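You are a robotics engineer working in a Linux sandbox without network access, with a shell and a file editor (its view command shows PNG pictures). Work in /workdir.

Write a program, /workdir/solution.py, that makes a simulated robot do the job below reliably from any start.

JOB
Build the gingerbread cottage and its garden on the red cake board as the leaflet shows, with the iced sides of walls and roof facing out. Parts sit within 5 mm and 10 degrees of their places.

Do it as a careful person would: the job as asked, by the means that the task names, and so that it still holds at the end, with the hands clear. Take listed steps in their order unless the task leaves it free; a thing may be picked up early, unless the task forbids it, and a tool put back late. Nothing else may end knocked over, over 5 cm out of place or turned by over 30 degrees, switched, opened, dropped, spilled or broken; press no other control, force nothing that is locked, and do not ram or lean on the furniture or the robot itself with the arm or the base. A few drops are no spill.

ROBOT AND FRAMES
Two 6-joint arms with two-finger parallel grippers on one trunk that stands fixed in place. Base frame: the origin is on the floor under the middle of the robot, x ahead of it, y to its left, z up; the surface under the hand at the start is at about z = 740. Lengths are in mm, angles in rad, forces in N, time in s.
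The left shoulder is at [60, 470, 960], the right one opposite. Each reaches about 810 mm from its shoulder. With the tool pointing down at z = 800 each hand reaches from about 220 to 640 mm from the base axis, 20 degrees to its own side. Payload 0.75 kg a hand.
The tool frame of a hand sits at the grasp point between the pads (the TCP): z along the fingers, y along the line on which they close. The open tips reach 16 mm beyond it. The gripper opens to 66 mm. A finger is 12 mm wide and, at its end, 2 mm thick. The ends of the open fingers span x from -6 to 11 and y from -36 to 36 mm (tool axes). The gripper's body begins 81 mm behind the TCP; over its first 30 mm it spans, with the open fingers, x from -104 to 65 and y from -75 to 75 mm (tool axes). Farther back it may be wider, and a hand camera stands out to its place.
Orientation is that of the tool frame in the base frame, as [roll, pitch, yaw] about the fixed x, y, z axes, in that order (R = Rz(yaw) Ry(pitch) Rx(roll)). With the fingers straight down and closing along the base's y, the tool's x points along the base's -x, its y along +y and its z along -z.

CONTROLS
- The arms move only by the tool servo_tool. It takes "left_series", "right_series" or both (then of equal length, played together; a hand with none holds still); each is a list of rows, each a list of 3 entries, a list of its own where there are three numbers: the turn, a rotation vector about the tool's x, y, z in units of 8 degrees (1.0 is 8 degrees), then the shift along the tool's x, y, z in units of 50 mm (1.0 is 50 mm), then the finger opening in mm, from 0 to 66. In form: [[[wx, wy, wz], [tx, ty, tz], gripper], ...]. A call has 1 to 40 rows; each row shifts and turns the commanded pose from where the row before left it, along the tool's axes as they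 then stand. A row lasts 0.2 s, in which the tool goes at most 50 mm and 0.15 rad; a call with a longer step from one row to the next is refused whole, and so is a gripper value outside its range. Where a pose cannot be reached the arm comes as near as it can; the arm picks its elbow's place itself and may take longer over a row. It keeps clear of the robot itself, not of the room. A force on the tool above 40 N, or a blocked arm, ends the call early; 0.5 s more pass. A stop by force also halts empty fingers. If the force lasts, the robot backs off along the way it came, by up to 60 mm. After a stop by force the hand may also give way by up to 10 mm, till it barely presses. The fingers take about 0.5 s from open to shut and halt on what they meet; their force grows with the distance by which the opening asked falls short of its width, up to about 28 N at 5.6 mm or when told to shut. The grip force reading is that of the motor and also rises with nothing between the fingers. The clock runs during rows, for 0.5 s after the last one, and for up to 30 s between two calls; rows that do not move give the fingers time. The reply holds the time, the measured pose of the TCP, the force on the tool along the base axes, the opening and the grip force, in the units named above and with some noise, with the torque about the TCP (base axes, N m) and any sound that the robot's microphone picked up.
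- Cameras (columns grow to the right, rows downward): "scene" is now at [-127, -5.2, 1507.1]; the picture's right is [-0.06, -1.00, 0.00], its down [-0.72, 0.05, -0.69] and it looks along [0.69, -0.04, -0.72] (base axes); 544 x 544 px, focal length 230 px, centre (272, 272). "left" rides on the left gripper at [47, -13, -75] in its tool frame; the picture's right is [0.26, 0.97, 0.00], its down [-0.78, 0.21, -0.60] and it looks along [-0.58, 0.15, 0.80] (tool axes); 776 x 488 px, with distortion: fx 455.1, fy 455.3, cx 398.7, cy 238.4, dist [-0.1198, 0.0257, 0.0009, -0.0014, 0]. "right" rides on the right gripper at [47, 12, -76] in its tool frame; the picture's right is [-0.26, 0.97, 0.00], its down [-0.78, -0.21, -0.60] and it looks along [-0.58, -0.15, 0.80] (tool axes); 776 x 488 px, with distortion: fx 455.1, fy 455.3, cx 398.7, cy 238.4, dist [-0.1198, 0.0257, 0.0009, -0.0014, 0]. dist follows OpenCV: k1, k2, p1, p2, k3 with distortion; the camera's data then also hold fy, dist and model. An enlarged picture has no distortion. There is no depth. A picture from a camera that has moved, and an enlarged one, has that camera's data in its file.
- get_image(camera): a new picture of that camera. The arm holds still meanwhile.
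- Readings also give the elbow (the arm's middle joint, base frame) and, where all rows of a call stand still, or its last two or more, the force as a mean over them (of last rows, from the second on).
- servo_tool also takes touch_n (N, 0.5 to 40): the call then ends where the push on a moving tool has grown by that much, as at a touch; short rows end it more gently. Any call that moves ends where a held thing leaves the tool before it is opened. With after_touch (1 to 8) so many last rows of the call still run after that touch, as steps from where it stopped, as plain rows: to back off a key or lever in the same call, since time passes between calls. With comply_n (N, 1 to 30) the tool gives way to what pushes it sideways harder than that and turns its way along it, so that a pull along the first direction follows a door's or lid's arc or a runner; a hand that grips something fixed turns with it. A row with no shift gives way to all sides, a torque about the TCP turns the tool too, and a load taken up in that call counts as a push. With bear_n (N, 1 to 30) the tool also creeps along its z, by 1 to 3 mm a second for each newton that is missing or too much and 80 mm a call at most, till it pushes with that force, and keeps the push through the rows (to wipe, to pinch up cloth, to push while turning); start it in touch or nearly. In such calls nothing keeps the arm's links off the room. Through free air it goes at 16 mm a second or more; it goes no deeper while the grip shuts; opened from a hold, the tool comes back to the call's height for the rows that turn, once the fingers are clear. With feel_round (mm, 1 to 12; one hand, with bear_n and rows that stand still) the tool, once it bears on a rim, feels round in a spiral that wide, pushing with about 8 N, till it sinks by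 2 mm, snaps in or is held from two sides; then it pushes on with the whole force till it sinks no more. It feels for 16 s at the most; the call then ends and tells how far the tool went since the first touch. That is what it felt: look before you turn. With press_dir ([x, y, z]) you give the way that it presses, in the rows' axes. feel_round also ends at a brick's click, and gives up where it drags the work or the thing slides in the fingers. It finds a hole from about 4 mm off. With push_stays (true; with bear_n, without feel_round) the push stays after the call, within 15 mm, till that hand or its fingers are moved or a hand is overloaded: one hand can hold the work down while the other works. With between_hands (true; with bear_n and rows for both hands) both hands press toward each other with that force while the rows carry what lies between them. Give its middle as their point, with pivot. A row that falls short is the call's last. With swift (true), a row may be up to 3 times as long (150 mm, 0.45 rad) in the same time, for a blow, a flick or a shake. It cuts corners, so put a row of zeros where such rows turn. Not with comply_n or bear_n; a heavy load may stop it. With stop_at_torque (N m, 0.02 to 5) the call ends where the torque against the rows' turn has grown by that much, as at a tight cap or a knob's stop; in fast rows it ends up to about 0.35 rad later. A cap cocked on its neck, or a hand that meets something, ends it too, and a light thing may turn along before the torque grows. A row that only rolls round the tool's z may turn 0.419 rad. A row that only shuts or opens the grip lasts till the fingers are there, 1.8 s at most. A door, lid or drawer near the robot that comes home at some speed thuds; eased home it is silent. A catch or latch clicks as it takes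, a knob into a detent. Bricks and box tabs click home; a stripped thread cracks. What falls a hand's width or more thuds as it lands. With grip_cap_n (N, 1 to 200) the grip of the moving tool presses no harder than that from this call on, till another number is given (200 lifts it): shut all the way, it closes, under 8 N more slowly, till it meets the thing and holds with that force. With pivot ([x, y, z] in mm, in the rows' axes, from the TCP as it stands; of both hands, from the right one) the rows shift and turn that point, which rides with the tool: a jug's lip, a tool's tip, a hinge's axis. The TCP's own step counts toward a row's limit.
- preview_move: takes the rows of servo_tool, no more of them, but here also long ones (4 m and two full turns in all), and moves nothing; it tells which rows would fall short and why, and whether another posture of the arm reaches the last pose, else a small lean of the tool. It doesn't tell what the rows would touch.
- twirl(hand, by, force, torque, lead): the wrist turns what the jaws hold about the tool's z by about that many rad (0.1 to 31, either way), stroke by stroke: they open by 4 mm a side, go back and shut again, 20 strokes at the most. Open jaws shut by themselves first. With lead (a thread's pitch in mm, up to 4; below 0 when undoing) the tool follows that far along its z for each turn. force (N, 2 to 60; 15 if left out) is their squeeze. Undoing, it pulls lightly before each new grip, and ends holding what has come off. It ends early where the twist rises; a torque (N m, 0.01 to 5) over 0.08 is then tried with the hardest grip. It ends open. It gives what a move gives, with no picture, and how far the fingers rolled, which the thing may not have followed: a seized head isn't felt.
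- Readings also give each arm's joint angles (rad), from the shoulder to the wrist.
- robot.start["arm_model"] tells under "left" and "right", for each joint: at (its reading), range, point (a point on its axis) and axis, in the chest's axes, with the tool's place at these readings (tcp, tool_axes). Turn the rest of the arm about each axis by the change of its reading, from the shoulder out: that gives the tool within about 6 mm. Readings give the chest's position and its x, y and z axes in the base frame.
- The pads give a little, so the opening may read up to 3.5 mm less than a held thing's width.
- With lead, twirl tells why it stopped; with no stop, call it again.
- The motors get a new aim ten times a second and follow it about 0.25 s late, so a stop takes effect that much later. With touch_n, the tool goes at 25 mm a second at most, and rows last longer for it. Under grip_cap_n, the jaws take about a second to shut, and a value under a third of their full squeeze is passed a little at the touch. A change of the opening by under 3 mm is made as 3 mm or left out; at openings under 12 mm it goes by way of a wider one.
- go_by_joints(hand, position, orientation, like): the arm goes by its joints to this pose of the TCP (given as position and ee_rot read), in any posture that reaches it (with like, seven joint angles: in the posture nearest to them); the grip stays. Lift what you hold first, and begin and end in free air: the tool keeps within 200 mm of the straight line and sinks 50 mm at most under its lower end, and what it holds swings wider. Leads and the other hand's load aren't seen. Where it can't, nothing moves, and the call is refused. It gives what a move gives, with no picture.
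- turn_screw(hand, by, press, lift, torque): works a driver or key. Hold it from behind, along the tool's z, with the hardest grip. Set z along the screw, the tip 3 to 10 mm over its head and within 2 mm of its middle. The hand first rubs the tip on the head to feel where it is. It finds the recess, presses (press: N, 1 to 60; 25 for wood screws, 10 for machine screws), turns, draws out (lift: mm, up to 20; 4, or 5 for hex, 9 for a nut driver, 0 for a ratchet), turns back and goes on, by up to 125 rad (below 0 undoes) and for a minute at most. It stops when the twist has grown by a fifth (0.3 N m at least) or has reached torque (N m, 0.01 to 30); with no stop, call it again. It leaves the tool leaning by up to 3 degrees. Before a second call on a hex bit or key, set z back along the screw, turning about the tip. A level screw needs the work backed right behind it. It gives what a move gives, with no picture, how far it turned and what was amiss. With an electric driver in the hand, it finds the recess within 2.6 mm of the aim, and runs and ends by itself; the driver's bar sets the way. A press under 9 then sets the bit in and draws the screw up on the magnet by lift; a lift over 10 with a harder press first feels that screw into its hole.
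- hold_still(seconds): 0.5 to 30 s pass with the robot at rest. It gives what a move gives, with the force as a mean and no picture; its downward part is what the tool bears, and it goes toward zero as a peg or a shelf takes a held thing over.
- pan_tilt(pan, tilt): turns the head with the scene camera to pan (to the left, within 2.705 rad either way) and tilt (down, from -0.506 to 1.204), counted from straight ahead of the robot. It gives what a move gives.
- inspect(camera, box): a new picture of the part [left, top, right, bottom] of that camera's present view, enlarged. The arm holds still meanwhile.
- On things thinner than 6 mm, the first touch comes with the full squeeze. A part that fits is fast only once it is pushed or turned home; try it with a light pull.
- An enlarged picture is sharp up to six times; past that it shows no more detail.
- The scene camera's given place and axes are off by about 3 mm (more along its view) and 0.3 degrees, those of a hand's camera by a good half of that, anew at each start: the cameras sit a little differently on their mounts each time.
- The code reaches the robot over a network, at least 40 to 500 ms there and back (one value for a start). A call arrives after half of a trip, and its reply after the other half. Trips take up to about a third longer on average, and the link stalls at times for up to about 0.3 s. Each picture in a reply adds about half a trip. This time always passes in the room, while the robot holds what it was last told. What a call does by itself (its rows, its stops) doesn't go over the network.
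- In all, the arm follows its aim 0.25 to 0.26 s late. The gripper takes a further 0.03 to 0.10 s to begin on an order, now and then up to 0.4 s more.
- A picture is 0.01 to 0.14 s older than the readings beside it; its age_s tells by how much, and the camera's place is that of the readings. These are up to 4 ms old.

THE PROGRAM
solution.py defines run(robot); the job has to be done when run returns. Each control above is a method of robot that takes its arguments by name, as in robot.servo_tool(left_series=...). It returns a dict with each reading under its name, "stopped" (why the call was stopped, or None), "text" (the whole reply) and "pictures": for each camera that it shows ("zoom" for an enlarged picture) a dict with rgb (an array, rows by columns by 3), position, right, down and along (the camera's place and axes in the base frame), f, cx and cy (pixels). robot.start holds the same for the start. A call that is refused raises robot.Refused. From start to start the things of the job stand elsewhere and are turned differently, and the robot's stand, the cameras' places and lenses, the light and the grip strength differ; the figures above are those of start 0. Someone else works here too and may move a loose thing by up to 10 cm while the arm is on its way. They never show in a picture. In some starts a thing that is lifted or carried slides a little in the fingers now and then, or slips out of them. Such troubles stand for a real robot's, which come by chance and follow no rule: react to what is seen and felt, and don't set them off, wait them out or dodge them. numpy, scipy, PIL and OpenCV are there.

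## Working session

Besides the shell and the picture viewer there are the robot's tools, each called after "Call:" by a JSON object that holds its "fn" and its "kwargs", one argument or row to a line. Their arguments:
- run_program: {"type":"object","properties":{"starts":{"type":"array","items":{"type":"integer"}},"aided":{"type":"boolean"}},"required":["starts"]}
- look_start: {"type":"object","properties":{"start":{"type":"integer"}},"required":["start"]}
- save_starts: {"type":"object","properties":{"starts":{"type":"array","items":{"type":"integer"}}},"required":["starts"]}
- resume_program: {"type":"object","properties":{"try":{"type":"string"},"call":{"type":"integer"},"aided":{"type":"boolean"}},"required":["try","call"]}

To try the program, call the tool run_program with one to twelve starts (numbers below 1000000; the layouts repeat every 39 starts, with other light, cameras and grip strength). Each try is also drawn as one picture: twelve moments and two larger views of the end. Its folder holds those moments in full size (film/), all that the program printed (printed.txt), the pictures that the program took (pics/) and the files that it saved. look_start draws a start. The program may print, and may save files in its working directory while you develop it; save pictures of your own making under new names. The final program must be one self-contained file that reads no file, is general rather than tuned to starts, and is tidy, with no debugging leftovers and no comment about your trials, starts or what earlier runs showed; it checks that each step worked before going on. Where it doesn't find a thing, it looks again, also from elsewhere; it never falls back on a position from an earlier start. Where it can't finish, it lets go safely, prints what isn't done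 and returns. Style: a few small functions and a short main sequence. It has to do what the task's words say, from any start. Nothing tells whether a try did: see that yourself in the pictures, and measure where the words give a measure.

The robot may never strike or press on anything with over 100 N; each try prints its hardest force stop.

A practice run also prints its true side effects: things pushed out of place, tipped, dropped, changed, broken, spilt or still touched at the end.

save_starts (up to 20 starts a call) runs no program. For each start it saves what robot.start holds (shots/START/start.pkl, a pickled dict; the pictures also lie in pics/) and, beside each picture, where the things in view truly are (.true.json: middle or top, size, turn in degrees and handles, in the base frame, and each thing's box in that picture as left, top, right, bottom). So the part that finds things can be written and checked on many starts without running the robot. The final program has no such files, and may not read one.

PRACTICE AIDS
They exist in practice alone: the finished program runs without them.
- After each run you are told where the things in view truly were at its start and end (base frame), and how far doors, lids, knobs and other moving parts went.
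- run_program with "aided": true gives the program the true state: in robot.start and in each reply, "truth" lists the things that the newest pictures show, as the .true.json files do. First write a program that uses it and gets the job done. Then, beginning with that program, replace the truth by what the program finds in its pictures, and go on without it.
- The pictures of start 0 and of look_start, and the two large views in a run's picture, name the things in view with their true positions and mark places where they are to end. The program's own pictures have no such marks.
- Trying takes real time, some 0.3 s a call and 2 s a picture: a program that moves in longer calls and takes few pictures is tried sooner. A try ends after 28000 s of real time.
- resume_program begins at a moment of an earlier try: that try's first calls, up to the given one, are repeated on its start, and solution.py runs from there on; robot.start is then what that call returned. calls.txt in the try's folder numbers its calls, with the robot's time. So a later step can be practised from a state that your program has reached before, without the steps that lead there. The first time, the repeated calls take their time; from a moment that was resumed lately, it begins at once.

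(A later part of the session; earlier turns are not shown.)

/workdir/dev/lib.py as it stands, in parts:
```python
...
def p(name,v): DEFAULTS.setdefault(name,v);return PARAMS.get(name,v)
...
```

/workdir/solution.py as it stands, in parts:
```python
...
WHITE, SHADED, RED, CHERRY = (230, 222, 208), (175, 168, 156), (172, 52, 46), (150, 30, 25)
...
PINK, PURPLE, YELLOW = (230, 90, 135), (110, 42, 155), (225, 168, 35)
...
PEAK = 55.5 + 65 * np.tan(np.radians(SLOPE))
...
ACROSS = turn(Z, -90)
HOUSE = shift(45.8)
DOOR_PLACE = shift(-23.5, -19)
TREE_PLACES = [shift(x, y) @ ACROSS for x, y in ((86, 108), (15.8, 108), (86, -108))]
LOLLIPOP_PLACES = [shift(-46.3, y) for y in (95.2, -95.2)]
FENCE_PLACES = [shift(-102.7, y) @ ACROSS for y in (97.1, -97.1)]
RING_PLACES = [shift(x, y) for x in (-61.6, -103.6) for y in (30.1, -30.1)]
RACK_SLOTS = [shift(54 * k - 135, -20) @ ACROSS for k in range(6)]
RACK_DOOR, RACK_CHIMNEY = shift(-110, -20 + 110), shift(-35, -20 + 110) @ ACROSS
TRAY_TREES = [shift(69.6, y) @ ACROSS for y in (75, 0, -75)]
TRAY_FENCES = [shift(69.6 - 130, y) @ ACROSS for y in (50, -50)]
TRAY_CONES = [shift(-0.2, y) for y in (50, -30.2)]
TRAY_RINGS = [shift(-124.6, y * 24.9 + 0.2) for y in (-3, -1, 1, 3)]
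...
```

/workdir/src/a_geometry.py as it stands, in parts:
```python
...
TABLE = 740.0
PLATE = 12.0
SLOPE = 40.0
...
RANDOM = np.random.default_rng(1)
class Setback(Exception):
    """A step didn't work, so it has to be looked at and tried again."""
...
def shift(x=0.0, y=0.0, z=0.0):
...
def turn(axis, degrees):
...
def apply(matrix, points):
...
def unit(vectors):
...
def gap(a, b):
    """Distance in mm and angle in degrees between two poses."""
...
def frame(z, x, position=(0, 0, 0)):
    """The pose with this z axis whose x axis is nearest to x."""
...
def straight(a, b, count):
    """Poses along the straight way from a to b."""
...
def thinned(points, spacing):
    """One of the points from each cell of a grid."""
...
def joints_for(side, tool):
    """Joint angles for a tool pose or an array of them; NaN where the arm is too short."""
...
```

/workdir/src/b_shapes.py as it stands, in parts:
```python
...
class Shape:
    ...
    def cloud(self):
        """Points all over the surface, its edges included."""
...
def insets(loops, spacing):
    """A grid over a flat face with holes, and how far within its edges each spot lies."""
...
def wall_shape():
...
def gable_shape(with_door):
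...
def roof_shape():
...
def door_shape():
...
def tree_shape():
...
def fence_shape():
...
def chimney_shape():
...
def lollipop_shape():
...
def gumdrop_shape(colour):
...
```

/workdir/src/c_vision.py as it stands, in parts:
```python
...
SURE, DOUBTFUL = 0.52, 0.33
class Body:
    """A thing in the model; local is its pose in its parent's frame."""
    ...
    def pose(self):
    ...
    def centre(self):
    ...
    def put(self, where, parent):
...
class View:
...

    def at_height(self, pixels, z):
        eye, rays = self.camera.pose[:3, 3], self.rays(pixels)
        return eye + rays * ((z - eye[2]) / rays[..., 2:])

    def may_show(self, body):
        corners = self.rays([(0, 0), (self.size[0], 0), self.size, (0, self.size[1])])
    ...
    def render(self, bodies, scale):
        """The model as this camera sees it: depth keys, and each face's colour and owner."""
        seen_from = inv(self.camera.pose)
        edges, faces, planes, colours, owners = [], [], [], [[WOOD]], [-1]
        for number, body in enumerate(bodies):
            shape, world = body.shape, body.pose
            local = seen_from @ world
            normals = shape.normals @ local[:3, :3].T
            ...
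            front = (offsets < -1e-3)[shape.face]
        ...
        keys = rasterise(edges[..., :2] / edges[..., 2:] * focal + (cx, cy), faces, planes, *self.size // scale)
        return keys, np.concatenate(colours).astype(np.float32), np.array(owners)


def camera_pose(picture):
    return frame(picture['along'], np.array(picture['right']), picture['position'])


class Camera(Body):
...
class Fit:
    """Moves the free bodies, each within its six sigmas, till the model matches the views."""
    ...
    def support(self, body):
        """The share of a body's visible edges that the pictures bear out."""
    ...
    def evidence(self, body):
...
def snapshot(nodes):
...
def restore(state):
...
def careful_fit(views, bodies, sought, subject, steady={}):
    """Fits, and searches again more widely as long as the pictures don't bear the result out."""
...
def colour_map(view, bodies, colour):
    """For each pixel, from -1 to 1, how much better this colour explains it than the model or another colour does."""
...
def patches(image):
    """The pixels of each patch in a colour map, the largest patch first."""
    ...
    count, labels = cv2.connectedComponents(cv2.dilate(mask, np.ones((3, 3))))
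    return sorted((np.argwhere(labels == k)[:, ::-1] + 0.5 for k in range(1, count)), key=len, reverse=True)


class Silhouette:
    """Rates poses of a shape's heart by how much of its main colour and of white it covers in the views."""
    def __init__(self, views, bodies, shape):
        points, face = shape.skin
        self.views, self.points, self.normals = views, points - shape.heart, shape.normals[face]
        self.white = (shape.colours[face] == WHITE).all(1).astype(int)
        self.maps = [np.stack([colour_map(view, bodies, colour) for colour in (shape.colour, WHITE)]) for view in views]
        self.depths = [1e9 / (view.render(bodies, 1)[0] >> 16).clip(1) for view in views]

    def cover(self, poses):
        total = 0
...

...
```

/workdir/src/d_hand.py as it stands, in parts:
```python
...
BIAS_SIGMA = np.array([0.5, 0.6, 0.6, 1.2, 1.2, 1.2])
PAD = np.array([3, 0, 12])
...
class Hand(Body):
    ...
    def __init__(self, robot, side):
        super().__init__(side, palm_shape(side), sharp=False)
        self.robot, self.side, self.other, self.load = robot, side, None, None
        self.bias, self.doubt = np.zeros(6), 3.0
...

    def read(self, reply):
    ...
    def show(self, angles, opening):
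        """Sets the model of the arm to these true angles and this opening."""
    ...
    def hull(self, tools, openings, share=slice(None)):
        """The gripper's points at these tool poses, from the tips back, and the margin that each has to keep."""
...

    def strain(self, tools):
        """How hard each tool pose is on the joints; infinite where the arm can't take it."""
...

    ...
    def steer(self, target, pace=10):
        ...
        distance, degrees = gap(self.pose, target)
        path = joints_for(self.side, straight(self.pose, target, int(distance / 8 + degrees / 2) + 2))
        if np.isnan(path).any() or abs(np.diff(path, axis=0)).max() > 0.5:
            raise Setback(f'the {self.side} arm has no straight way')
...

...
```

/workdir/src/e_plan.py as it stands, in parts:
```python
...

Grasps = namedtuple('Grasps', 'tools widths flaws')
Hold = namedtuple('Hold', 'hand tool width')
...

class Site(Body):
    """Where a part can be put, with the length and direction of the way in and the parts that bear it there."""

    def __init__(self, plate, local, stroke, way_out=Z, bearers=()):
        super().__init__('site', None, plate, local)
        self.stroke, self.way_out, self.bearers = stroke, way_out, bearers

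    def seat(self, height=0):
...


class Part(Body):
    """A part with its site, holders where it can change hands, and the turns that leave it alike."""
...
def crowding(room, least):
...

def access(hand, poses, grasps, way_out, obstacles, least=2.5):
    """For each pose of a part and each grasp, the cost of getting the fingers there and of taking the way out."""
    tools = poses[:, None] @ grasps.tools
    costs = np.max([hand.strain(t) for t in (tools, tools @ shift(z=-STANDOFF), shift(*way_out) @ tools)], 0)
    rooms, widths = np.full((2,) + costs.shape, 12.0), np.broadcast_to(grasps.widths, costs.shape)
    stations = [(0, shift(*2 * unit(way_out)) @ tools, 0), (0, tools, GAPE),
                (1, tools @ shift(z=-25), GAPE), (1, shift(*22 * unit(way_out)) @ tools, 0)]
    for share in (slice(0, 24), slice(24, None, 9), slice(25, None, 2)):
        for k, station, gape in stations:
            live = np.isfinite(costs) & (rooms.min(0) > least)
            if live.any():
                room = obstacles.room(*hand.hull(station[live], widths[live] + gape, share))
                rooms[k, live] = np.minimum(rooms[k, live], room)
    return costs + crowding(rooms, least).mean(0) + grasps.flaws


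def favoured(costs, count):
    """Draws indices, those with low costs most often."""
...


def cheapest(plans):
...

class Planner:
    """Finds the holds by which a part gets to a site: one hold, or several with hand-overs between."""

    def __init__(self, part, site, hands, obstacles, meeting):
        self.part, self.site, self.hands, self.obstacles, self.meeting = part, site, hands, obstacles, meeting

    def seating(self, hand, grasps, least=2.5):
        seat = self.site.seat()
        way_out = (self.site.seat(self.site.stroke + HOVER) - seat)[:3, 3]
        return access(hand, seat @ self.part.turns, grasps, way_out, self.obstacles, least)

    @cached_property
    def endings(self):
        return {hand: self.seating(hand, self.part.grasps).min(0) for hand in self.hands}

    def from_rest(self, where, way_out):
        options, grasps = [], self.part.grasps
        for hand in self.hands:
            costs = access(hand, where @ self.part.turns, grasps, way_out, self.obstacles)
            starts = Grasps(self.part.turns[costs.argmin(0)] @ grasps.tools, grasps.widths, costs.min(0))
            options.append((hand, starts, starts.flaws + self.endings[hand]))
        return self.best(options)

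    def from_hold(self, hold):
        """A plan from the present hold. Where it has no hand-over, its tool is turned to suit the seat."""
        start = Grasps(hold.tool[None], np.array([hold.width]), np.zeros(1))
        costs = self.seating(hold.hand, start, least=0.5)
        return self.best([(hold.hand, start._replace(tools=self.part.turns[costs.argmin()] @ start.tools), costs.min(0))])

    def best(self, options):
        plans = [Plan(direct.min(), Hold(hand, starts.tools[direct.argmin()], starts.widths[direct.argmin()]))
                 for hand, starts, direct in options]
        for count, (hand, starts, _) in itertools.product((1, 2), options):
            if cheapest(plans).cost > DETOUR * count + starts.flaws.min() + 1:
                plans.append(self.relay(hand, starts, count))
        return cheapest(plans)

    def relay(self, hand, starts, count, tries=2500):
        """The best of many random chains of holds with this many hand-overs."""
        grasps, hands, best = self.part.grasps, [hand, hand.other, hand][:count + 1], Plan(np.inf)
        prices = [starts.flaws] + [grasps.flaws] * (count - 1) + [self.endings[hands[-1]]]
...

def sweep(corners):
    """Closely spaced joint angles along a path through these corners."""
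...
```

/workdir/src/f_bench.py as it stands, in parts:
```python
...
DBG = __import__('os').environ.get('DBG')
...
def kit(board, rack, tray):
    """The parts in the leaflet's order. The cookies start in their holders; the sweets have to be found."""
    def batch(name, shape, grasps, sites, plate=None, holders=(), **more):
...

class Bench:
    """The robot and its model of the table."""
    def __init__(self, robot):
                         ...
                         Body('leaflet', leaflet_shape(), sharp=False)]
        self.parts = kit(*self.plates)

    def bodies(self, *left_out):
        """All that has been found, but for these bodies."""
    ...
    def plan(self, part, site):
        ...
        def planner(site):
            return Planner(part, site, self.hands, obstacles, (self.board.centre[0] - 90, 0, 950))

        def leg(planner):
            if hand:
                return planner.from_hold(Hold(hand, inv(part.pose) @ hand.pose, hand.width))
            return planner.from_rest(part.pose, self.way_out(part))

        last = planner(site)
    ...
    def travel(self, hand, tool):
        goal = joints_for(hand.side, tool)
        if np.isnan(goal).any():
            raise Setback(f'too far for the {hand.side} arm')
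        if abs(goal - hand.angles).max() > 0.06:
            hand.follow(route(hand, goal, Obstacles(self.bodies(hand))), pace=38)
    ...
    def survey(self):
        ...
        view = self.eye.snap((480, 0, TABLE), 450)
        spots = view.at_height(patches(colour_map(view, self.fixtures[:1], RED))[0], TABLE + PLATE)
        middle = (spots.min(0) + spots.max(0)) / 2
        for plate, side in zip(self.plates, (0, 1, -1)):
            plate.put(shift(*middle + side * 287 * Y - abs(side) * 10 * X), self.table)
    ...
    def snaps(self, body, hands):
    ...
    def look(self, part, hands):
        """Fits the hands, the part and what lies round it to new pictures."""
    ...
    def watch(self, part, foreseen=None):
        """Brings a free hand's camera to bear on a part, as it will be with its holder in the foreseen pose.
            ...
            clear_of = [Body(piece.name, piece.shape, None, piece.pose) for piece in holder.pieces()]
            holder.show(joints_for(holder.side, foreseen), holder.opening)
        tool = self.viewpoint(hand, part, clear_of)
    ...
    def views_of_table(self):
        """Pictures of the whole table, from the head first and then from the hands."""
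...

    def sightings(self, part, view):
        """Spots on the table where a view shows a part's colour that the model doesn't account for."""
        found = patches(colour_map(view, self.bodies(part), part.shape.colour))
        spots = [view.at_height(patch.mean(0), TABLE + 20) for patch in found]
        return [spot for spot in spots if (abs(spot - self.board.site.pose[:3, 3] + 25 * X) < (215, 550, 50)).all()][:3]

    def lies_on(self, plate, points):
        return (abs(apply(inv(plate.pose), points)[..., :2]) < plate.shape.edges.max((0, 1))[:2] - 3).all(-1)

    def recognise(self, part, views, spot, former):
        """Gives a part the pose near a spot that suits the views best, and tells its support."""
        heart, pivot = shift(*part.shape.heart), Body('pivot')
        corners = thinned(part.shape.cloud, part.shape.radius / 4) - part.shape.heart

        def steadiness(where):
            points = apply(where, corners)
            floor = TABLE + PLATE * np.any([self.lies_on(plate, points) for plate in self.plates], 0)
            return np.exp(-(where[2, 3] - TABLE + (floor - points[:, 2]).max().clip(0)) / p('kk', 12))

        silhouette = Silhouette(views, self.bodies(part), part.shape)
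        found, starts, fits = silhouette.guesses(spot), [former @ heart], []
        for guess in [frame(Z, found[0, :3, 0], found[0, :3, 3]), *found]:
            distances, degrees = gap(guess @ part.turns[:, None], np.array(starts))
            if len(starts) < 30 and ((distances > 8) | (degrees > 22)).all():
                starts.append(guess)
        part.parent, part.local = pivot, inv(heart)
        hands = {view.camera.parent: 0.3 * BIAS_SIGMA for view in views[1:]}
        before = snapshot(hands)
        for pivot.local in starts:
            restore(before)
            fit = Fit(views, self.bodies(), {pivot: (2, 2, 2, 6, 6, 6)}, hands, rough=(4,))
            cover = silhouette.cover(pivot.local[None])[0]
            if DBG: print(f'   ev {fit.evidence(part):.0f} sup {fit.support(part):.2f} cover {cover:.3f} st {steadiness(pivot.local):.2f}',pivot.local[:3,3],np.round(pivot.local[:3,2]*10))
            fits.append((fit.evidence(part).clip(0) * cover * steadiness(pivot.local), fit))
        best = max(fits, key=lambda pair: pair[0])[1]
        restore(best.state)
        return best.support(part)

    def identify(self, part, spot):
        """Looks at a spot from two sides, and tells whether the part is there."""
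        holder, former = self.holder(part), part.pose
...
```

```bash
cd /workdir && python - <<'E'
s=open('src/c_vision.py').read()
a=s.index("    def cover")
s=s[:a]+'''    def cover(self, poses, rigour=1):
        """The rigour tells how much other colours count against a pose."""
        total = 0
        for view, maps, depths in zip(self.views, self.maps, self.depths):
            local = inv(view.camera.pose) @ poses
            points = apply(local, self.points)
            pixels = (points[..., :2] / points[..., 2:] * view.focal + view.centre).clip(0, view.size - 1).astype(int)
            columns, rows = np.moveaxis(pixels, 2, 0)
            facing = (-unit(local[:, None, :3, 3]) @ local[:, :3, :3] @ self.normals.T)[:, 0].clip(0)
            seen = points[..., 2] < depths[rows, columns] + 2
            total += (facing * seen * maps[self.white, rows, columns].clip(-rigour)).mean(1)
        return total

    def guesses(self, spot, count=160):
        """Poses near a spot that cover the colours well, the best first."""
        poses = pose(Rotation.random(20 * count, RANDOM).as_matrix(), spot + RANDOM.normal(size=(20 * count, 3)) * 24)
        poses = poses[np.argsort(-self.cover(poses, 0))[:count]]
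        for rigour, reach in ((0.1, 1), (0.4, 0.6), (0.7, 0.3)):
            merits = self.cover(poses, rigour)
            for width in np.geomspace(reach, reach / 4, 50):
                steps = RANDOM.normal(size=(2, count, 3)) * width * RANDOM.random((2, count, 1))
                trials = poses @ pose(Rotation.from_rotvec(steps[0]).as_matrix(), 12 * steps[1])
                trials[merits < 0.5 * merits.max(), :3, 3] = poses[merits.argmax(), :3, 3]
                rivals = self.cover(trials, rigour)
                poses[rivals > merits], merits = trials[rivals > merits], np.maximum(merits, rivals)
        return poses[np.argsort(-merits)[:(merits > 0.75 * merits.max()).sum() + 1]]
'''
open('src/c_vision.py','w').write(s)
s=open('src/f_bench.py').read()
s=s.replace("silhouette.cover(pivot.local[None])[0]","silhouette.cover(pivot.local[None], 0.7)[0].clip(0)")
open('src/f_bench.py','w').write(s)
E
(W=gum O=b python dev/idt.py 013_start21 013_start25 013_start29 013_start34 | awk '$9>8' > tmp/o1.txt 2>&1 & (DBG=1 W=chim O=a python dev/idt.py 013_start3 | awk '/^3 42/{f=1} /^3 47/{print;f=0} f||/^3 (78|86)/' | head -40;  W=lolli O=b python dev/idt.py 013_start0 013_start1 013_start10 013_start11 013_start14 013_start21 013_start22 013_start25 013_start29 013_start3 013_start34 013_start9 | cut -c1-80 )> tmp/o2.txt 2>&1; wait); cat tmp/o1.txt tmp/o2.txt
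```

```text
21 14 purple sup 0.91 agr 0.82 z 748 tilt 87 [-1.8  1.7 -1.2] 92 5s
21 17 purple sup 0.94 agr 0.70 z 762 tilt 1  6s
21 33 yellow sup 0.85 agr 0.62 z 749 tilt 99  6s
21 36 yellow sup 0.69 agr 0.67 z 750 tilt 13  5s
25 14 purple sup 0.89 agr 0.79 z 749 tilt 95 [ 0.5 -3.6 -0. ] 92 8s
25 20 purple sup 0.96 agr 0.71 z 763 tilt 5  7s
25 35 yellow sup 0.95 agr 0.72 z 763 tilt 2  6s
25 39 yellow sup 0.95 agr 0.68 z 762 tilt 1  6s
29 14 purple sup 0.69 agr 0.74 z 750 tilt 83 [ 5.3 -4.3  0.2] 153 7s
29 21 purple sup 0.96 agr 0.71 z 763 tilt 1  7s
29 36 yellow sup 0.94 agr 0.76 z 751 tilt 3  6s
29 40 yellow sup 0.95 agr 0.71 z 764 tilt 2  7s
34 14 purple sup 0.88 agr 0.81 z 748 tilt 94 [-2.9  3.7 -0.6] 92 6s
34 22 purple sup 0.95 agr 0.79 z 762 tilt 1 [-3.7  3.   0.4] 0 5s
34 39 yellow sup 0.95 agr 0.72 z 762 tilt 1  7s
34 42 yellow sup 0.94 agr 0.72 z 763 tilt 6  6s
3 42 chimne sup 0.14 agr 0.55 z 767 tilt 4  3s
   ev -30 sup 0.00 cover 0.000 st 0.08 [438.3 285.8 768.8] [ 0. -0. 10.]
   ev 67 sup 0.66 cover 0.090 st 0.09 [316.4 278.1 769.3] [ 0.  0. 10.]
   ev -121 sup 0.12 cover 0.086 st 0.13 [307.4 276.3 752.3] [-7. -4. -5.]
   ev -129 sup 0.09 cover 0.076 st 0.18 [300.  277.1 758.7] [-8. -3. -6.]
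   ev -125 sup 0.20 cover 0.049 st 0.09 [316.4 277.8 752.6] [-7. -6. -4.]
   ev -136 sup 0.11 cover 0.068 st 0.13 [308.4 275.8 755.8] [-8. -2. -5.]
   ev -118 sup 0.23 cover 0.029 st 0.09 [313.3 276.1 759.3] [-7. -6. -4.]
   ev -129 sup 0.13 cover 0.017 st 0.10 [313.5 276.5 766.2] [-9.  1. -5.]
   ev -123 sup 0.11 cover 0.037 st 0.05 [315.7 272.3 757.2] [-8. -1. -6.]
   ev -10 sup 0.46 cover 0.057 st 0.06 [311.4 275.9 770.7] [3. 2. 9.]
   ev -134 sup 0.20 cover 0.034 st 0.10 [316.4 276.6 763.6] [-9.  1. -3.]
   ev -104 sup 0.18 cover 0.000 st 0.06 [315.2 278.3 762.3] [-5. -3. -8.]
   ev -55 sup 0.25 cover 0.073 st 0.02 [302.9 276.4 784.8] [6. 3. 8.]
3 47 chimne sup 0.66 agr 0.60 z 771 tilt 3 [-3.5 -3.7  0. ] 0 4s
3 78 chimne sup 0.68 agr 0.52 z 771 tilt 1 [-3.1 -2.8  0.1] 0 4s
3 86 chimne sup 0.74 agr 0.82 z 771 tilt 1 [-3.  -2.4 -0.4] 0 7s
0 14 lollip sup 0.89 agr 0.73 z 756 tilt 104 [ 3.6  0.9 -0.2] 104 3s
0 20 lollip sup 0.77 agr 0.73 z 761 tilt 82 [4.1 1.4 1.7] 81 3s
1 14 lollip sup 0.74 agr 0.77 z 755 tilt 102 [ 9.1 -1.5  0.9] 100 3s
1 18 lollip sup 0.83 agr 0.76 z 748 tilt 81 [ 7.3 -1.5  0.1] 81 3s
10 20 lollip sup 0.85 agr 0.86 z 754 tilt 95 [7.2 4.8 0.2] 99 3s
11 14 lollip sup 0.76 agr 0.75 z 756 tilt 102 [-2.   1.4  1.9] 101 3s
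14 23 lollip sup 0.80 agr 0.89 z 757 tilt 70 [-7.9  3.2 -0.3] 73 3s
21 20 lollip sup 0.78 agr 0.69 z 760 tilt 80 [-2.9  2.8  1.1] 81 3s
22 14 lollip sup 0.84 agr 0.58 z 758 tilt 108 [-2.2 -2.5  1.2] 110 3s
22 20 lollip sup 0.80 agr 0.64 z 759 tilt 112 [-1.1 -1.7  0.2] 114 3s
25 17 lollip sup 0.76 agr 0.79 z 761 tilt 85 [ 2.4 -4.8 -0.1] 85 3s
25 31 lollip sup 0.79 agr 0.74 z 761 tilt 80 [ 1.5 -3.5  1.5] 81 3s
29 17 lollip sup 0.74 agr 0.82 z 759 tilt 79 [ 5.4 -5.2 -0.9] 81 3s
3 14 lollip sup 0.80 agr 0.69 z 758 tilt 109 [-2.5 -4.3  0.6] 106 3s
3 20 lollip sup 0.85 agr 0.82 z 759 tilt 79 [-2.1 -3.8  0.2] 81 3s
34 18 lollip sup 0.83 agr 0.76 z 754 tilt 98 [-3.1  3.4  0.9] 98 3s
34 31 lollip sup 0.78 agr 0.79 z 755 tilt 96 [-4.7  4.2  0.6] 100 3s
9 14 lollip sup 0.91 agr 0.72 z 761 tilt 83 [0.1 1.4 1.9] 81 3s
9 20 lollip sup 0.89 agr 0.75 z 770 tilt 2 [-1.   1.1 -0.6] 0 3s
```

```bash
cd /workdir && for r in 012_start17 012_start21 012_start28 011_start12 011_start13 011_start19 011_start27 011_start9 010_start28 009_start12 009_start24 009_start28; do echo == $r $(grep -c ===== runs/$r/dev.log) parts; grep -B4 -m2 "left the tool" runs/$r/dev.log | grep -v SETBACK | cut -c1-210; done
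```

```text
== 012_start17 2 parts
[78 132s]    steer left [  0.6  11.  -17.5  -1.    0.4   0.2] left [-0.3 -1.5  0.7 -0.1 -0.4 -0.2] calls 1
[82 136s]    home left left [ 0.3 -0.4  0.8 -0.4  0.3 -0.1] calls 5
[84 136s]    fit side wall sup 0.69 agr 0.69 0.58 w1 cpu 0.2 moved [ 0.   0.1 -0.1  0.2 -0.1  0.1] left [-0.1  0.   0.  -0.1 -0.   0.1] est-true [-3.5  1.9 -0.4] tilt 0
[85 139s]    shut left 4.3
[86 142s] !! ['stopped in row 9 (left hand): the held thing left the tool; the commanded pose is now the measured one']
== 012_start21 7 parts
[396 565s]    steer left [ 0.  0. 45. -0. -0.  0.] left [-0.1  0.5 -1.6  0.3  0.1  0.2] calls 1
[398 565s]    fit roof panel sup 0.82 agr 0.70 0.67 w1 cpu 0.2 moved [ 0.4 -0.4  3.  -0.9  0.2 -0.4] left [ 0.5  0.2  1.   0.1 -0.   0.2] left.pinch [ 1.1 -0.4 -0.4 -0.6  1.   0.2] est-true [-3.4  2.4  0.1] til
[398 565s] plan roof panel left cost 0.2 pad [-60.3  -0.4  66.2] w 6   cpu 0.0
[398 565s] ease_in roof panel left site
[399 571s] !! ['stopped in row 21 (left hand): the held thing left the tool; the commanded pose is now the measured one']
== 012_start28 5 parts
== 011_start12 0 parts
== 011_start13 0 parts
== 011_start19 0 parts
== 011_start27 0 parts
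== 011_start9 0 parts
== 010_start28 2 parts
== 009_start12 parts
== 009_start24 parts
== 009_start28 partsgrep: runs/009_start12/dev.log: No such file or directory
grep: runs/009_start12/dev.log: No such file or directory
grep: runs/009_start24/dev.log: No such file or directory
grep: runs/009_start24/dev.log: No such file or directory
grep: runs/009_start28/dev.log: No such file or directory
grep: runs/009_start28/dev.log: No such file or directory
```

```bash
cd /workdir && python - <<'E'
s=open('src/c_vision.py').read()
s=s.replace('''        self.views, self.points, self.normals = views, points - shape.heart, shape.normals[face]
''','''        self.views, self.points, self.normals = views, points - shape.heart, shape.normals[face]
        self.scatter = 8 + shape.radius / 2
''').replace("RANDOM.normal(size=(20 * count, 3)) * 24)","RANDOM.normal(size=(20 * count, 3)) * self.scatter)")
s=s.replace("        self.depths = [1e9 / (view.render(bodies, 1)[0] >> 16).clip(1) for view in views]\n","        self.depths = [view.depths(bodies) for view in views]\n")
s=s.replace('''        return keys, np.concatenate(colours).astype(np.float32), np.array(owners)
''','''        return keys, np.concatenate(colours).astype(np.float32), np.array(owners)

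    def depths(self, bodies):
        """At each pixel, how far along the camera's axis the model or else the table lies."""
        falls = -self.rays(np.indices(self.size).T + 0.5)[..., 2].clip(max=-0.01)
        return np.minimum(1e9 / (self.render(bodies, 1)[0] >> 16).clip(1), (self.camera.pose[2, 3] - TABLE) / falls)
''')
s=s.replace('''    def at_height(self, pixels, z):
        eye, rays = self.camera.pose[:3, 3], self.rays(pixels)
        return eye + rays * ((z - eye[2]) / rays[..., 2:])

''','''    def spots(self, pixels, depths):
        return self.camera.pose[:3, 3] + self.rays(pixels + 0.5) * depths[pixels[..., 1], pixels[..., 0], None]

''')
s=s.replace("np.argwhere(labels == k)[:, ::-1] + 0.5 for","np.argwhere(labels == k)[:, ::-1] for")
open('src/c_vision.py','w').write(s)

s=open('src/d_hand.py').read()
s=s.replace("self.robot, self.side, self.other, self.load = robot, side, None, None","self.robot, self.side, self.other = robot, side, None\n        self.load, self.hold = None, None")
s=s.replace('''    def strain(self, tools):''','''    def angles_for(self, tools):
        angles = joints_for(self.side, tools)
        if np.isnan(angles).any():
            raise Setback(f'too far for the {self.side} arm')
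        return angles

    def strain(self, tools):''')
s=s.replace('''        path = joints_for(self.side, straight(self.pose, target, int(distance / 8 + degrees / 2) + 2))
        if np.isnan(path).any() or abs''','''        path = self.angles_for(straight(self.pose, target, int(distance / 8 + degrees / 2) + 2))
        if abs''')
open('src/d_hand.py','w').write(s)

s=open('src/e_plan.py').read()
a=s.index("Grasps = namedtuple");b=s.index("class Site")
s=s[:a]+'''Hold = namedtuple('Hold', 'hand tool width opening')
Plan = namedtuple('Plan', 'cost hold meeting taker', defaults=(None, None, None))
STANDOFF, LIFT, HOVER = 55, 45, 30
DETOUR = 3


class Grasps(namedtuple('Grasps', 'tools widths openings flaws')):
    """Tool poses in a part's frame, with the part's width there, the opening to come with, and a cost."""

    def hold(self, hand, k):
        return Hold(hand, self.tools[k], self.widths[k], self.openings[k])


def alike_grasps(tools, width, gape, flaws):
    return Grasps(tools, *np.broadcast_arrays(width, width + gape, flaws + np.zeros(len(tools))))


def joined(*grasps):
    return Grasps(*map(np.concatenate, zip(*grasps)))


def pinches(shape, spots, closing, width, flaws=0.0, rolls=(0,), gape=16):
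    """Pinches at these spots of a part, from all sides."""
    leans = turn(closing, np.arange(0, 360, 15))[:, None] @ frame(-Z, np.cross(Z, closing)) @ turn(Z, rolls)
    leans = leans.reshape(-1, 4, 4) @ shift(*-PAD)
    tools = np.concatenate([shift(*spot) @ leans for spot in spots])
    flaws = np.repeat(flaws + norm(np.array(spots) - shape.middle, axis=1) / 80, len(leans))
    x, y, z = abs(apply(inv(tools), thinned(shape.cloud, 4)) - PAD + 90 * Z).transpose(2, 0, 1)
    between = (x < 38 - z / 3) & (z < 96)
    fits = np.where(between, (z > 62) & (y < width / 2 + 1.2), z > 26).all(1)
    return alike_grasps(tools[fits], width, gape, flaws[fits])


def edge_pinches(x, heights, width, gape):
    """Pinches across the edges of a cookie, for when it lies flat."""
    tools = [turn(Z, side) @ shift(across, 2.3 - 5 * np.sin(np.radians(abs(lean))), z) @ turn(X, lean)
             @ frame(Y, up * Z) @ shift(-PAD[0], 0, -16)
             for side, across, z, lean, up in itertools.product((0, 180), {x, -x}, heights, range(-30, 31, 15), (1, -1))]
    return alike_grasps(np.array(tools), width, gape, 5)


def cookie_grasps(shape, *edges):
    spots, inset = insets([loop[:, ::2] for loop in shape.faces[0][0]], 1)
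    rings = [thinned(spots[abs(inset - depth) < 0.6], 3 + shape.radius / 5) for depth in (5, 9, 14, 20)]
    return joined(edge_pinches(*edges), *[pinches(shape, np.insert(ring, 1, 0, 1), Y, 6, flaw, rolls=(0, 180))
                                          for ring, flaw in zip(rings, (1.2, 0.5, 0.15, 0)) if len(ring)])


def chimney_grasps(shape):
    spots = np.array([(0, 0, 20), (0, 0, 25), (6, 0, 24), (-6, 0, 24)])
    return joined(pinches(shape, spots, Y, 25), pinches(shape, spots[:, [1, 0, 2]], X, 31))


def lollipop_grasps(shape):
    ball = [pinches(shape, [52.5 * Z], unit(Y + slant * Z), 21, abs(slant), gape=gape)
            for slant, gape in ((0, 16), (0, 7), (0.4, 12), (-0.4, 12))]
    return joined(*ball, pinches(shape, [24 * Z, 33 * Z], Y, 5, 0.5, gape=11))


def gumdrop_grasps(shape):
    spots, flaws = np.outer([5, 9, 11.5, 14], Z), np.array([0.4, 0, 0.1, 0.6])
    return joined(pinches(shape, spots, Y, 17.5, flaws), pinches(shape, spots, Y, 17.5, flaws + 0.6, gape=7))


def handles(places, width):
    """Pinches from above on what stands at these places of a plate."""
    leans = (turn(X, [-10, 0, 10])[:, None] @ turn(Y, [-20, -10, 0, 10, 20])).reshape(-1, 1, 4, 4) @ turn(Z, [0, 180])
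    leans = shift(z=5) @ leans.reshape(-1, 4, 4) @ frame(-Z, X) @ shift(*-PAD)
    tools = np.concatenate([place @ leans for place in places])
    return alike_grasps(tools, width, 16, 10 * (1 + tools[:, 2, 2]))


'''+s[b:]
a=s.index("def access");b=s.index("def favoured")
s=s[:a]+'''def access(hand, poses, grasps, way_out, obstacles, least=2.5):
    """For each pose of a part and each grasp, the cost of getting the fingers there and of taking the way out."""
    tools = shift(*3 * unit(way_out)) @ poses[:, None] @ grasps.tools
    costs = np.max([hand.strain(t) for t in (tools, tools @ shift(z=-STANDOFF), shift(*way_out) @ tools)], 0)
    rooms = np.full((2,) + costs.shape, 12.0)
    stations = [(0, tools, grasps.widths), (0, tools, grasps.openings),
                (1, tools @ shift(z=-25), grasps.openings), (1, shift(*20 * unit(way_out)) @ tools, grasps.widths)]
    for share in (slice(0, 24), slice(24, None, 9), slice(25, None, 2)):
        for k, station, openings in stations:
            live = np.nonzero(np.isfinite(costs) & (rooms.min(0) > least))
            room = obstacles.room(*hand.hull(station[live], openings[live[1]], share))
            rooms[k][live] = np.minimum(rooms[k][live], room)
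    return costs + crowding(rooms, least).mean(0) + grasps.flaws


'''+s[b:]
a=s.index("class Planner");b=s.index("def sweep")
s=s[:a]+'''class Planner:
    """Finds the holds by which a part gets to a site: one hold, or several with hand-overs between."""

    def __init__(self, part, site, hands, obstacles, meeting):
        self.part, self.site, self.hands, self.obstacles, self.meeting = part, site, hands, obstacles, meeting

    def seating(self, hand, grasps, least=2.5):
        seat = self.site.seat()
        way_out = (self.site.seat(self.site.stroke + HOVER) - seat)[:3, 3]
        return access(hand, seat @ self.part.turns, grasps, way_out, self.obstacles, least)

    @cached_property
    def endings(self):
        return {hand: self.seating(hand, self.part.grasps).min(0) for hand in self.hands}

    def from_rest(self, where, way_out):
        options, grasps = [], self.part.grasps
        for hand in self.hands:
            costs = access(hand, where @ self.part.turns, grasps, way_out, self.obstacles)
            starts = grasps._replace(tools=self.part.turns[costs.argmin(0)] @ grasps.tools, flaws=costs.min(0))
            options.append((hand, starts, starts.flaws + self.endings[hand]))
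        return self.best(options)

    def from_hold(self, hand):
        """A plan from a hand's present hold. Where it has no hand-over, its tool is turned to suit the seat."""
        tool, width = inv(self.part.pose) @ hand.pose, hand.hold.width
        start = alike_grasps(tool[None], width, hand.hold.opening - width, 0)
        costs = self.seating(hand, start, least=1.2)
        return self.best([(hand, start._replace(tools=self.part.turns[costs.argmin()] @ start.tools), costs.min(0))])

    def best(self, options):
        plans = [Plan(direct.min(), starts.hold(hand, direct.argmin())) for hand, starts, direct in options]
        for count, (hand, starts, _) in itertools.product((1, 2), options):
            if cheapest(plans).cost > DETOUR * count + starts.flaws.min() + 1:
                plans.append(self.relay(hand, starts, count))
        return cheapest(plans)

    def relay(self, hand, starts, count, tries=2500):
        """The best of many random chains of holds with this many hand-overs."""
        grasps, hands, best = self.part.grasps, [hand, hand.other, hand][:count + 1], Plan(np.inf)
        stages = [starts] + [grasps] * (count - 1) + [grasps._replace(flaws=self.endings[hands[-1]])]
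        if not all(np.isfinite(stage.flaws).any() for stage in stages):
            return best
        for k, stage in enumerate(stages):
            picks = favoured(stage.flaws, tries)
            stages[k] = Grasps(*(column[picks] for column in stage))
            stages[k].tools[:] = RANDOM.choice(self.part.turns if k else [np.eye(4)], tries) @ stages[k].tools
        meetings, strains = zip(*[self.meet(hands[k], inv(stages[k].tools) @ stages[k + 1].tools) for k in range(count)])
        costs = DETOUR * count + sum(strains) + sum(stage.flaws for stage in stages)
        for n in np.argsort(costs)[:700]:
            if costs[n] + 0.3 >= best.cost:
                break
            holds = [stage.hold(hand, n) for stage, hand in zip(stages, hands)]
            cost = costs[n] + sum(self.closeness(meetings[k][n], *holds[k:k + 2]) for k in range(count))
            best = cheapest([best, Plan(cost, holds[0], meetings[0][n], holds[1])])
        return best

    def meet(self, giver, offsets):
        """For each offset from the giving to the taking tool, an easy and low pose of the giver, and its cost."""
        places = self.meeting + RANDOM.uniform((-30, -60, 0), (40, 60, 120), (4000, 3)) + self.part.shape.radius * Z
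        pool = pose(Rotation.random(len(places), RANDOM).as_matrix(), places)
        own = giver.strain(pool) + (pool[:, 2, 2] + 0.4).clip(0) + (places[:, 2] - places[:, 2].min()) / 150
        choices = favoured(own, (len(offsets), 30))
        takers = pool[choices] @ offsets[:, None]
        strain = np.maximum(giver.other.strain(takers), giver.other.strain(takers @ shift(z=-STANDOFF)))
        strain += own[choices] + (takers[..., 2, 2] + 0.4).clip(0) + 3 * (offsets[:, None, 2, 2] - 0.2).clip(0)
        return pool[choices[np.arange(len(offsets)), strain.argmin(1)]], strain.min(1)

    def closeness(self, meeting, giver, taker):
        """The cost of two grippers' nearness to each other and to other things at a hand-over."""
        where = meeting @ inv(giver.tool)
        given, margins = giver.hand.hull(meeting, (giver.width + giver.opening) / 2)
        taken, _ = taker.hand.hull(where @ taker.tool, (taker.width + taker.opening) / 2)
        room = (cKDTree(given).query(taken, distance_upper_bound=30)[0] - margins).min().clip(max=12)
        if room > 4 and self.obstacles.room(np.stack([given, taken]), margins + 15).min() > 0:
            return crowding(min(room, self.obstacles.room(apply(where, self.part.shape.cloud[::5]), 12)), 4)
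        return np.inf


'''+s[b:]
s=s.replace('''    """Where a part can be put, with the length and direction of the way in and the parts that bear it there."""

    def __init__(self, plate, local, stroke, way_out=Z, bearers=()):
        super().__init__('site', None, plate, local)
        self.stroke, self.way_out, self.bearers = stroke, way_out, bearers
''','''    """Where a part can be put: the length, direction and play of the way in, and the parts that bear it there."""

    def __init__(self, plate, local, stroke, way_out=Z, play=1.3, bearers=()):
        super().__init__('site', None, plate, local)
        self.stroke, self.way_out, self.play, self.bearers = stroke, way_out, play, bearers
''')
open('src/e_plan.py','w').write(s)

s=open('src/f_bench.py').read()
a=s.index("def kit");b=s.index("class Bench")
s=s[:a]+'''def batch(name, shape, grasping, sites, holders=(), edges=(), **more):
    """Parts of one kind, one for each site. Those without a holder to start in have to be found."""
    grasps = grasping(shape, *edges)
    parts = [Part(name, shape, grasps, site, **more) for site in sites]
    for part, holder in zip(parts, holders):
        part.parent, part.local = holder.parent, holder.local
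    return parts


def sites(plate, places, stroke=0, **more):
    return [Site(plate, place, stroke, **more) for place in places]


def cottage(board, rack):
    """The parts of the cottage, in the leaflet's order."""
    sides, ends = HOUSE @ turn(Z, [180, 0]), HOUSE @ turn(Z, [-90, 90]) @ shift(y=-45)
    slopes = sides @ shift(z=PEAK) @ turn(X, SLOPE - 90) @ shift(y=-3, z=-91.7)
    slots, nest = sites(rack, RACK_SLOTS), sites(rack, [RACK_CHIMNEY], 6)
    walls = batch('side wall', wall_shape(), cookie_grasps, sites(board, sides @ shift(y=-45), 9), slots,
                  edges=(56.8, (42, 50, 58), 16.3, 3.5))
    front, back = sites(board, ends, 66, bearers=walls)
    edges = (56.8, (10, 17, 24), 16.3, 3.5)
    gables = (batch('door gable', gable_shape(True), cookie_grasps, [front], slots[4:], edges)
              + batch('window gable', gable_shape(False), cookie_grasps, [back], slots[5:], edges))
    door = batch('door', door_shape(), cookie_grasps, sites(board, [DOOR_PLACE], 11.5), sites(rack, [RACK_DOOR]),
                 edges=(0, (10, 22), 24, 14), stopovers=sites(board, FENCE_PLACES, 11.5), alike=2)
    roofs = batch('roof panel', roof_shape(), cookie_grasps, sites(board, slopes, 10, way_out=-Y, bearers=gables),
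                  slots[2:], edges=(57.3, [47.7], 15.5, 4.5))
    ridge = sites(board, [HOUSE @ shift(z=PEAK - 4.8) @ ACROSS], 12, bearers=roofs)
    return walls + gables + door + roofs + batch('chimney', chimney_shape(), chimney_grasps, ridge, nest,
                                                 stopovers=nest, alike=2)


def garden(board, tray):
    """The parts of the garden, in the leaflet's order."""
    slots, beds = sites(board, FENCE_PLACES, 11.5), sites(board, RING_PLACES, 5.5, play=0.8)
    cones, rings = sites(tray, TRAY_CONES, 16.3, play=0.7), sites(tray, TRAY_RINGS, 4.2, play=0.8)
    return (batch('tree', tree_shape(), cookie_grasps, sites(board, TREE_PLACES, 12), sites(tray, TRAY_TREES[::-1]),
                  edges=(0, [8], 18, 14), stopovers=slots, alike=2)
            + batch('lollipop', lollipop_shape(), lollipop_grasps, sites(board, LOLLIPOP_PLACES, 16.3, play=0.7),
                    stopovers=cones, alike=18)
            + batch('fence', fence_shape(), cookie_grasps, slots, sites(tray, TRAY_FENCES[::-1]),
                    edges=(0, (10, 20), 54, 11), stopovers=slots, alike=2)
            + batch('purple gumdrop', gumdrop_shape(PURPLE), gumdrop_grasps, beds[:2], stopovers=rings, alike=18)
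            + batch('yellow gumdrop', gumdrop_shape(YELLOW), gumdrop_grasps, beds[2:], stopovers=rings, alike=18))


'''+s[b:]
s=s.replace("self.parts = kit(*self.plates)","self.parts = cottage(self.board, self.rack) + garden(self.board, self.tray)")
s=s.replace("(self.board.centre[0] - 90, 0, 950))","(self.board.centre * (1, 0.5, 1)) + (-65, 0, 50))")
s=s.replace('''            if hand:
                return planner.from_hold(Hold(hand, inv(part.pose) @ hand.pose, hand.width))
            return planner.from_rest(part.pose, self.way_out(part))
''','''            return planner.from_hold(hand) if hand else planner.from_rest(part.pose, self.way_out(part))
''')
s=s.replace('''        goal = joints_for(hand.side, tool)
        if np.isnan(goal).any():
            raise Setback(f'too far for the {hand.side} arm')
''','''        goal = hand.angles_for(tool)
''')
s=s.replace("spots = view.at_height(patches(colour_map(view, self.fixtures[:1], RED))[0], TABLE + PLATE)\n        middle = (spots.min(0) + spots.max(0)) / 2\n",
"spots = view.spots(patches(colour_map(view, self.fixtures[:1], RED))[0], view.depths(self.fixtures[:1]) - 14)\n        middle = np.append((spots.min(0) + spots.max(0))[:2] / 2, TABLE + PLATE)\n")
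s=s.replace("holder.show(joints_for(holder.side, foreseen), holder.opening)","holder.show(holder.angles_for(foreseen), holder.opening)")
a=s.index("    def sightings")
s=s[:a]+'''    def sightings(self, part, view):
        """Spots on the table where a view shows a part's colour that the model doesn't account for."""
        depths = view.depths(self.bodies(part)) - 0.6 * part.shape.radius
        found = [view.spots(patch, depths).mean(0) for patch in patches(colour_map(view, self.bodies(part), part.shape.colour))]
        return [spot for spot in found if (abs(spot - self.board.site.pose[:3, 3] + 45 * X) < (235, 550, 130)).all()][:3]

    def lies_on(self, plate, points, margin=-3):
        return (abs(apply(inv(plate.pose), points)[..., :2]) < plate.shape.edges.max((0, 1))[:2] + margin).all(-1)

    def steadiness(self, part):
        """Favours poses in which a part lies low and doesn't sink into what is under it."""
        points = apply(part.pose, part.shape.cloud)
        floor = TABLE + PLATE * np.any([self.lies_on(plate, points) for plate in self.plates], 0)
        height = apply(part.pose, part.shape.heart)[2] - TABLE + (floor - points[:, 2]).max().clip(0)
        return np.exp(-height / p('kk', 16))

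    def recognise(self, part, views, spot, former):
        """Gives a part the pose near a spot that suits the views best, and tells its support."""
        heart, pivot = shift(*part.shape.heart), Body('pivot')
        silhouette = Silhouette(views, self.bodies(part), part.shape)
        found, starts, fits = silhouette.guesses(spot), [former @ heart], []
        for guess in [frame(Z, found[0, :3, 0], found[0, :3, 3]), *found]:
            distances, degrees = gap(guess @ part.turns[:, None], np.array(starts))
            if len(starts) < 30 and ((distances > 8) | (degrees > 22)).all():
                starts.append(guess)
        part.parent, part.local = pivot, inv(heart)
        hands = {view.camera.parent: 0.3 * BIAS_SIGMA for view in views[1:]}
        before = snapshot(hands)
        for pivot.local in starts:
            restore(before)
            fit = Fit(views, self.bodies(), {pivot: (2, 2, 2, 6, 6, 6)}, hands, rough=(8, 4)[part.is_round:])
            cover = silhouette.cover(pivot.local[None], 0.7)[0]
            if DBG: print(f'   ev {fit.evidence(part):.0f} sup {fit.support(part):.2f} cover {cover:.3f} st {self.steadiness(part):.2f}',pivot.local[:3,3],np.round(pivot.local[:3,2]*10))
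            fits.append((max(fit.evidence(part), 0.1) * cover * self.steadiness(part), fit))
        best = max(fits, key=lambda pair: pair[0])[1]
        restore(best.state)
        return best.support(part)

    def identify(self, part, spot):
        """Looks at a spot from two sides, and tells whether the part is there."""
        holder, former, parent = self.holder(part), part.pose, part.parent
        if norm(part.centre - spot) > 30:
            part.put(shift(*spot - part.shape.middle), self.table)
        try:
            hands = self.watch(part)
            views = self.snaps(part, hands)
            careful_fit(views, self.bodies(part), {hand: hand.doubt * BIAS_SIGMA for hand in hands}, self.board)
            if self.recognise(part, views, spot, former) < 0.45:
                return False
            bases = [plate for plate in self.plates if self.lies_on(plate, apply(part.pose, part.shape.heart))]
            former, parent = part.pose, holder.pinch if holder else (bases + [self.table])[0]
            return True
        finally:
            part.put(former, parent)

    def find(self, part):
        """Makes sure of where a part is: where it was thought to be, or else anywhere on the table."""
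        holder = self.holder(part)
        if part.parent and (self.look(part, [holder] * bool(holder)).support(part) > DOUBTFUL
                            or self.identify(part, part.centre)):
            return
        if not holder:
            part.parent = None
            for view in self.views_of_table():
                if any(self.identify(part, spot) for spot in self.sightings(part, view)):
                    return
        raise Setback(f'the {part.name} is not to be found')
'''
open('src/f_bench.py','w').write(s)
E
grep -n "at_height\|GAPE\|\.width" src/*.py dev/hooks.py dev/state.py dev/pt.py dev/fake.py | cut -c1-150
```

```text
src/e_plan.py:15:        return Hold(hand, self.tools[k], self.widths[k], self.openings[k])
src/e_plan.py:121:    stations = [(0, tools, grasps.widths), (0, tools, grasps.openings),
src/e_plan.py:122:                (1, tools @ shift(z=-25), grasps.openings), (1, shift(*20 * unit(way_out)) @ tools, grasps.widths)]
src/e_plan.py:166:        tool, width = inv(self.part.pose) @ hand.pose, hand.hold.width
src/e_plan.py:212:        given, margins = giver.hand.hull(meeting, (giver.width + giver.opening) / 2)
src/e_plan.py:213:        taken, _ = taker.hand.hull(where @ taker.tool, (taker.width + taker.opening) / 2)
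src/g_skills.py:31:    hand.grip(hold.width + GAPE)
src/g_skills.py:40:    if not hold.width - 4 < hand.opening < hold.width + 3:
src/g_skills.py:41:        hand.grip(hold.width + GAPE)
src/g_skills.py:43:    hand.load, hand.width, hand.pinch.local = part, hold.width, shift(*PAD)
src/g_skills.py:50:    hand.grip(hand.width + GAPE)
dev/hooks.py:56:    _say(f"plan {part.name} {plan.hold.hand.side} cost {plan.cost:.1f} pad {apply(plan.hold.tool,PAD)} w {plan.hold.width}",f'-> pad {
```

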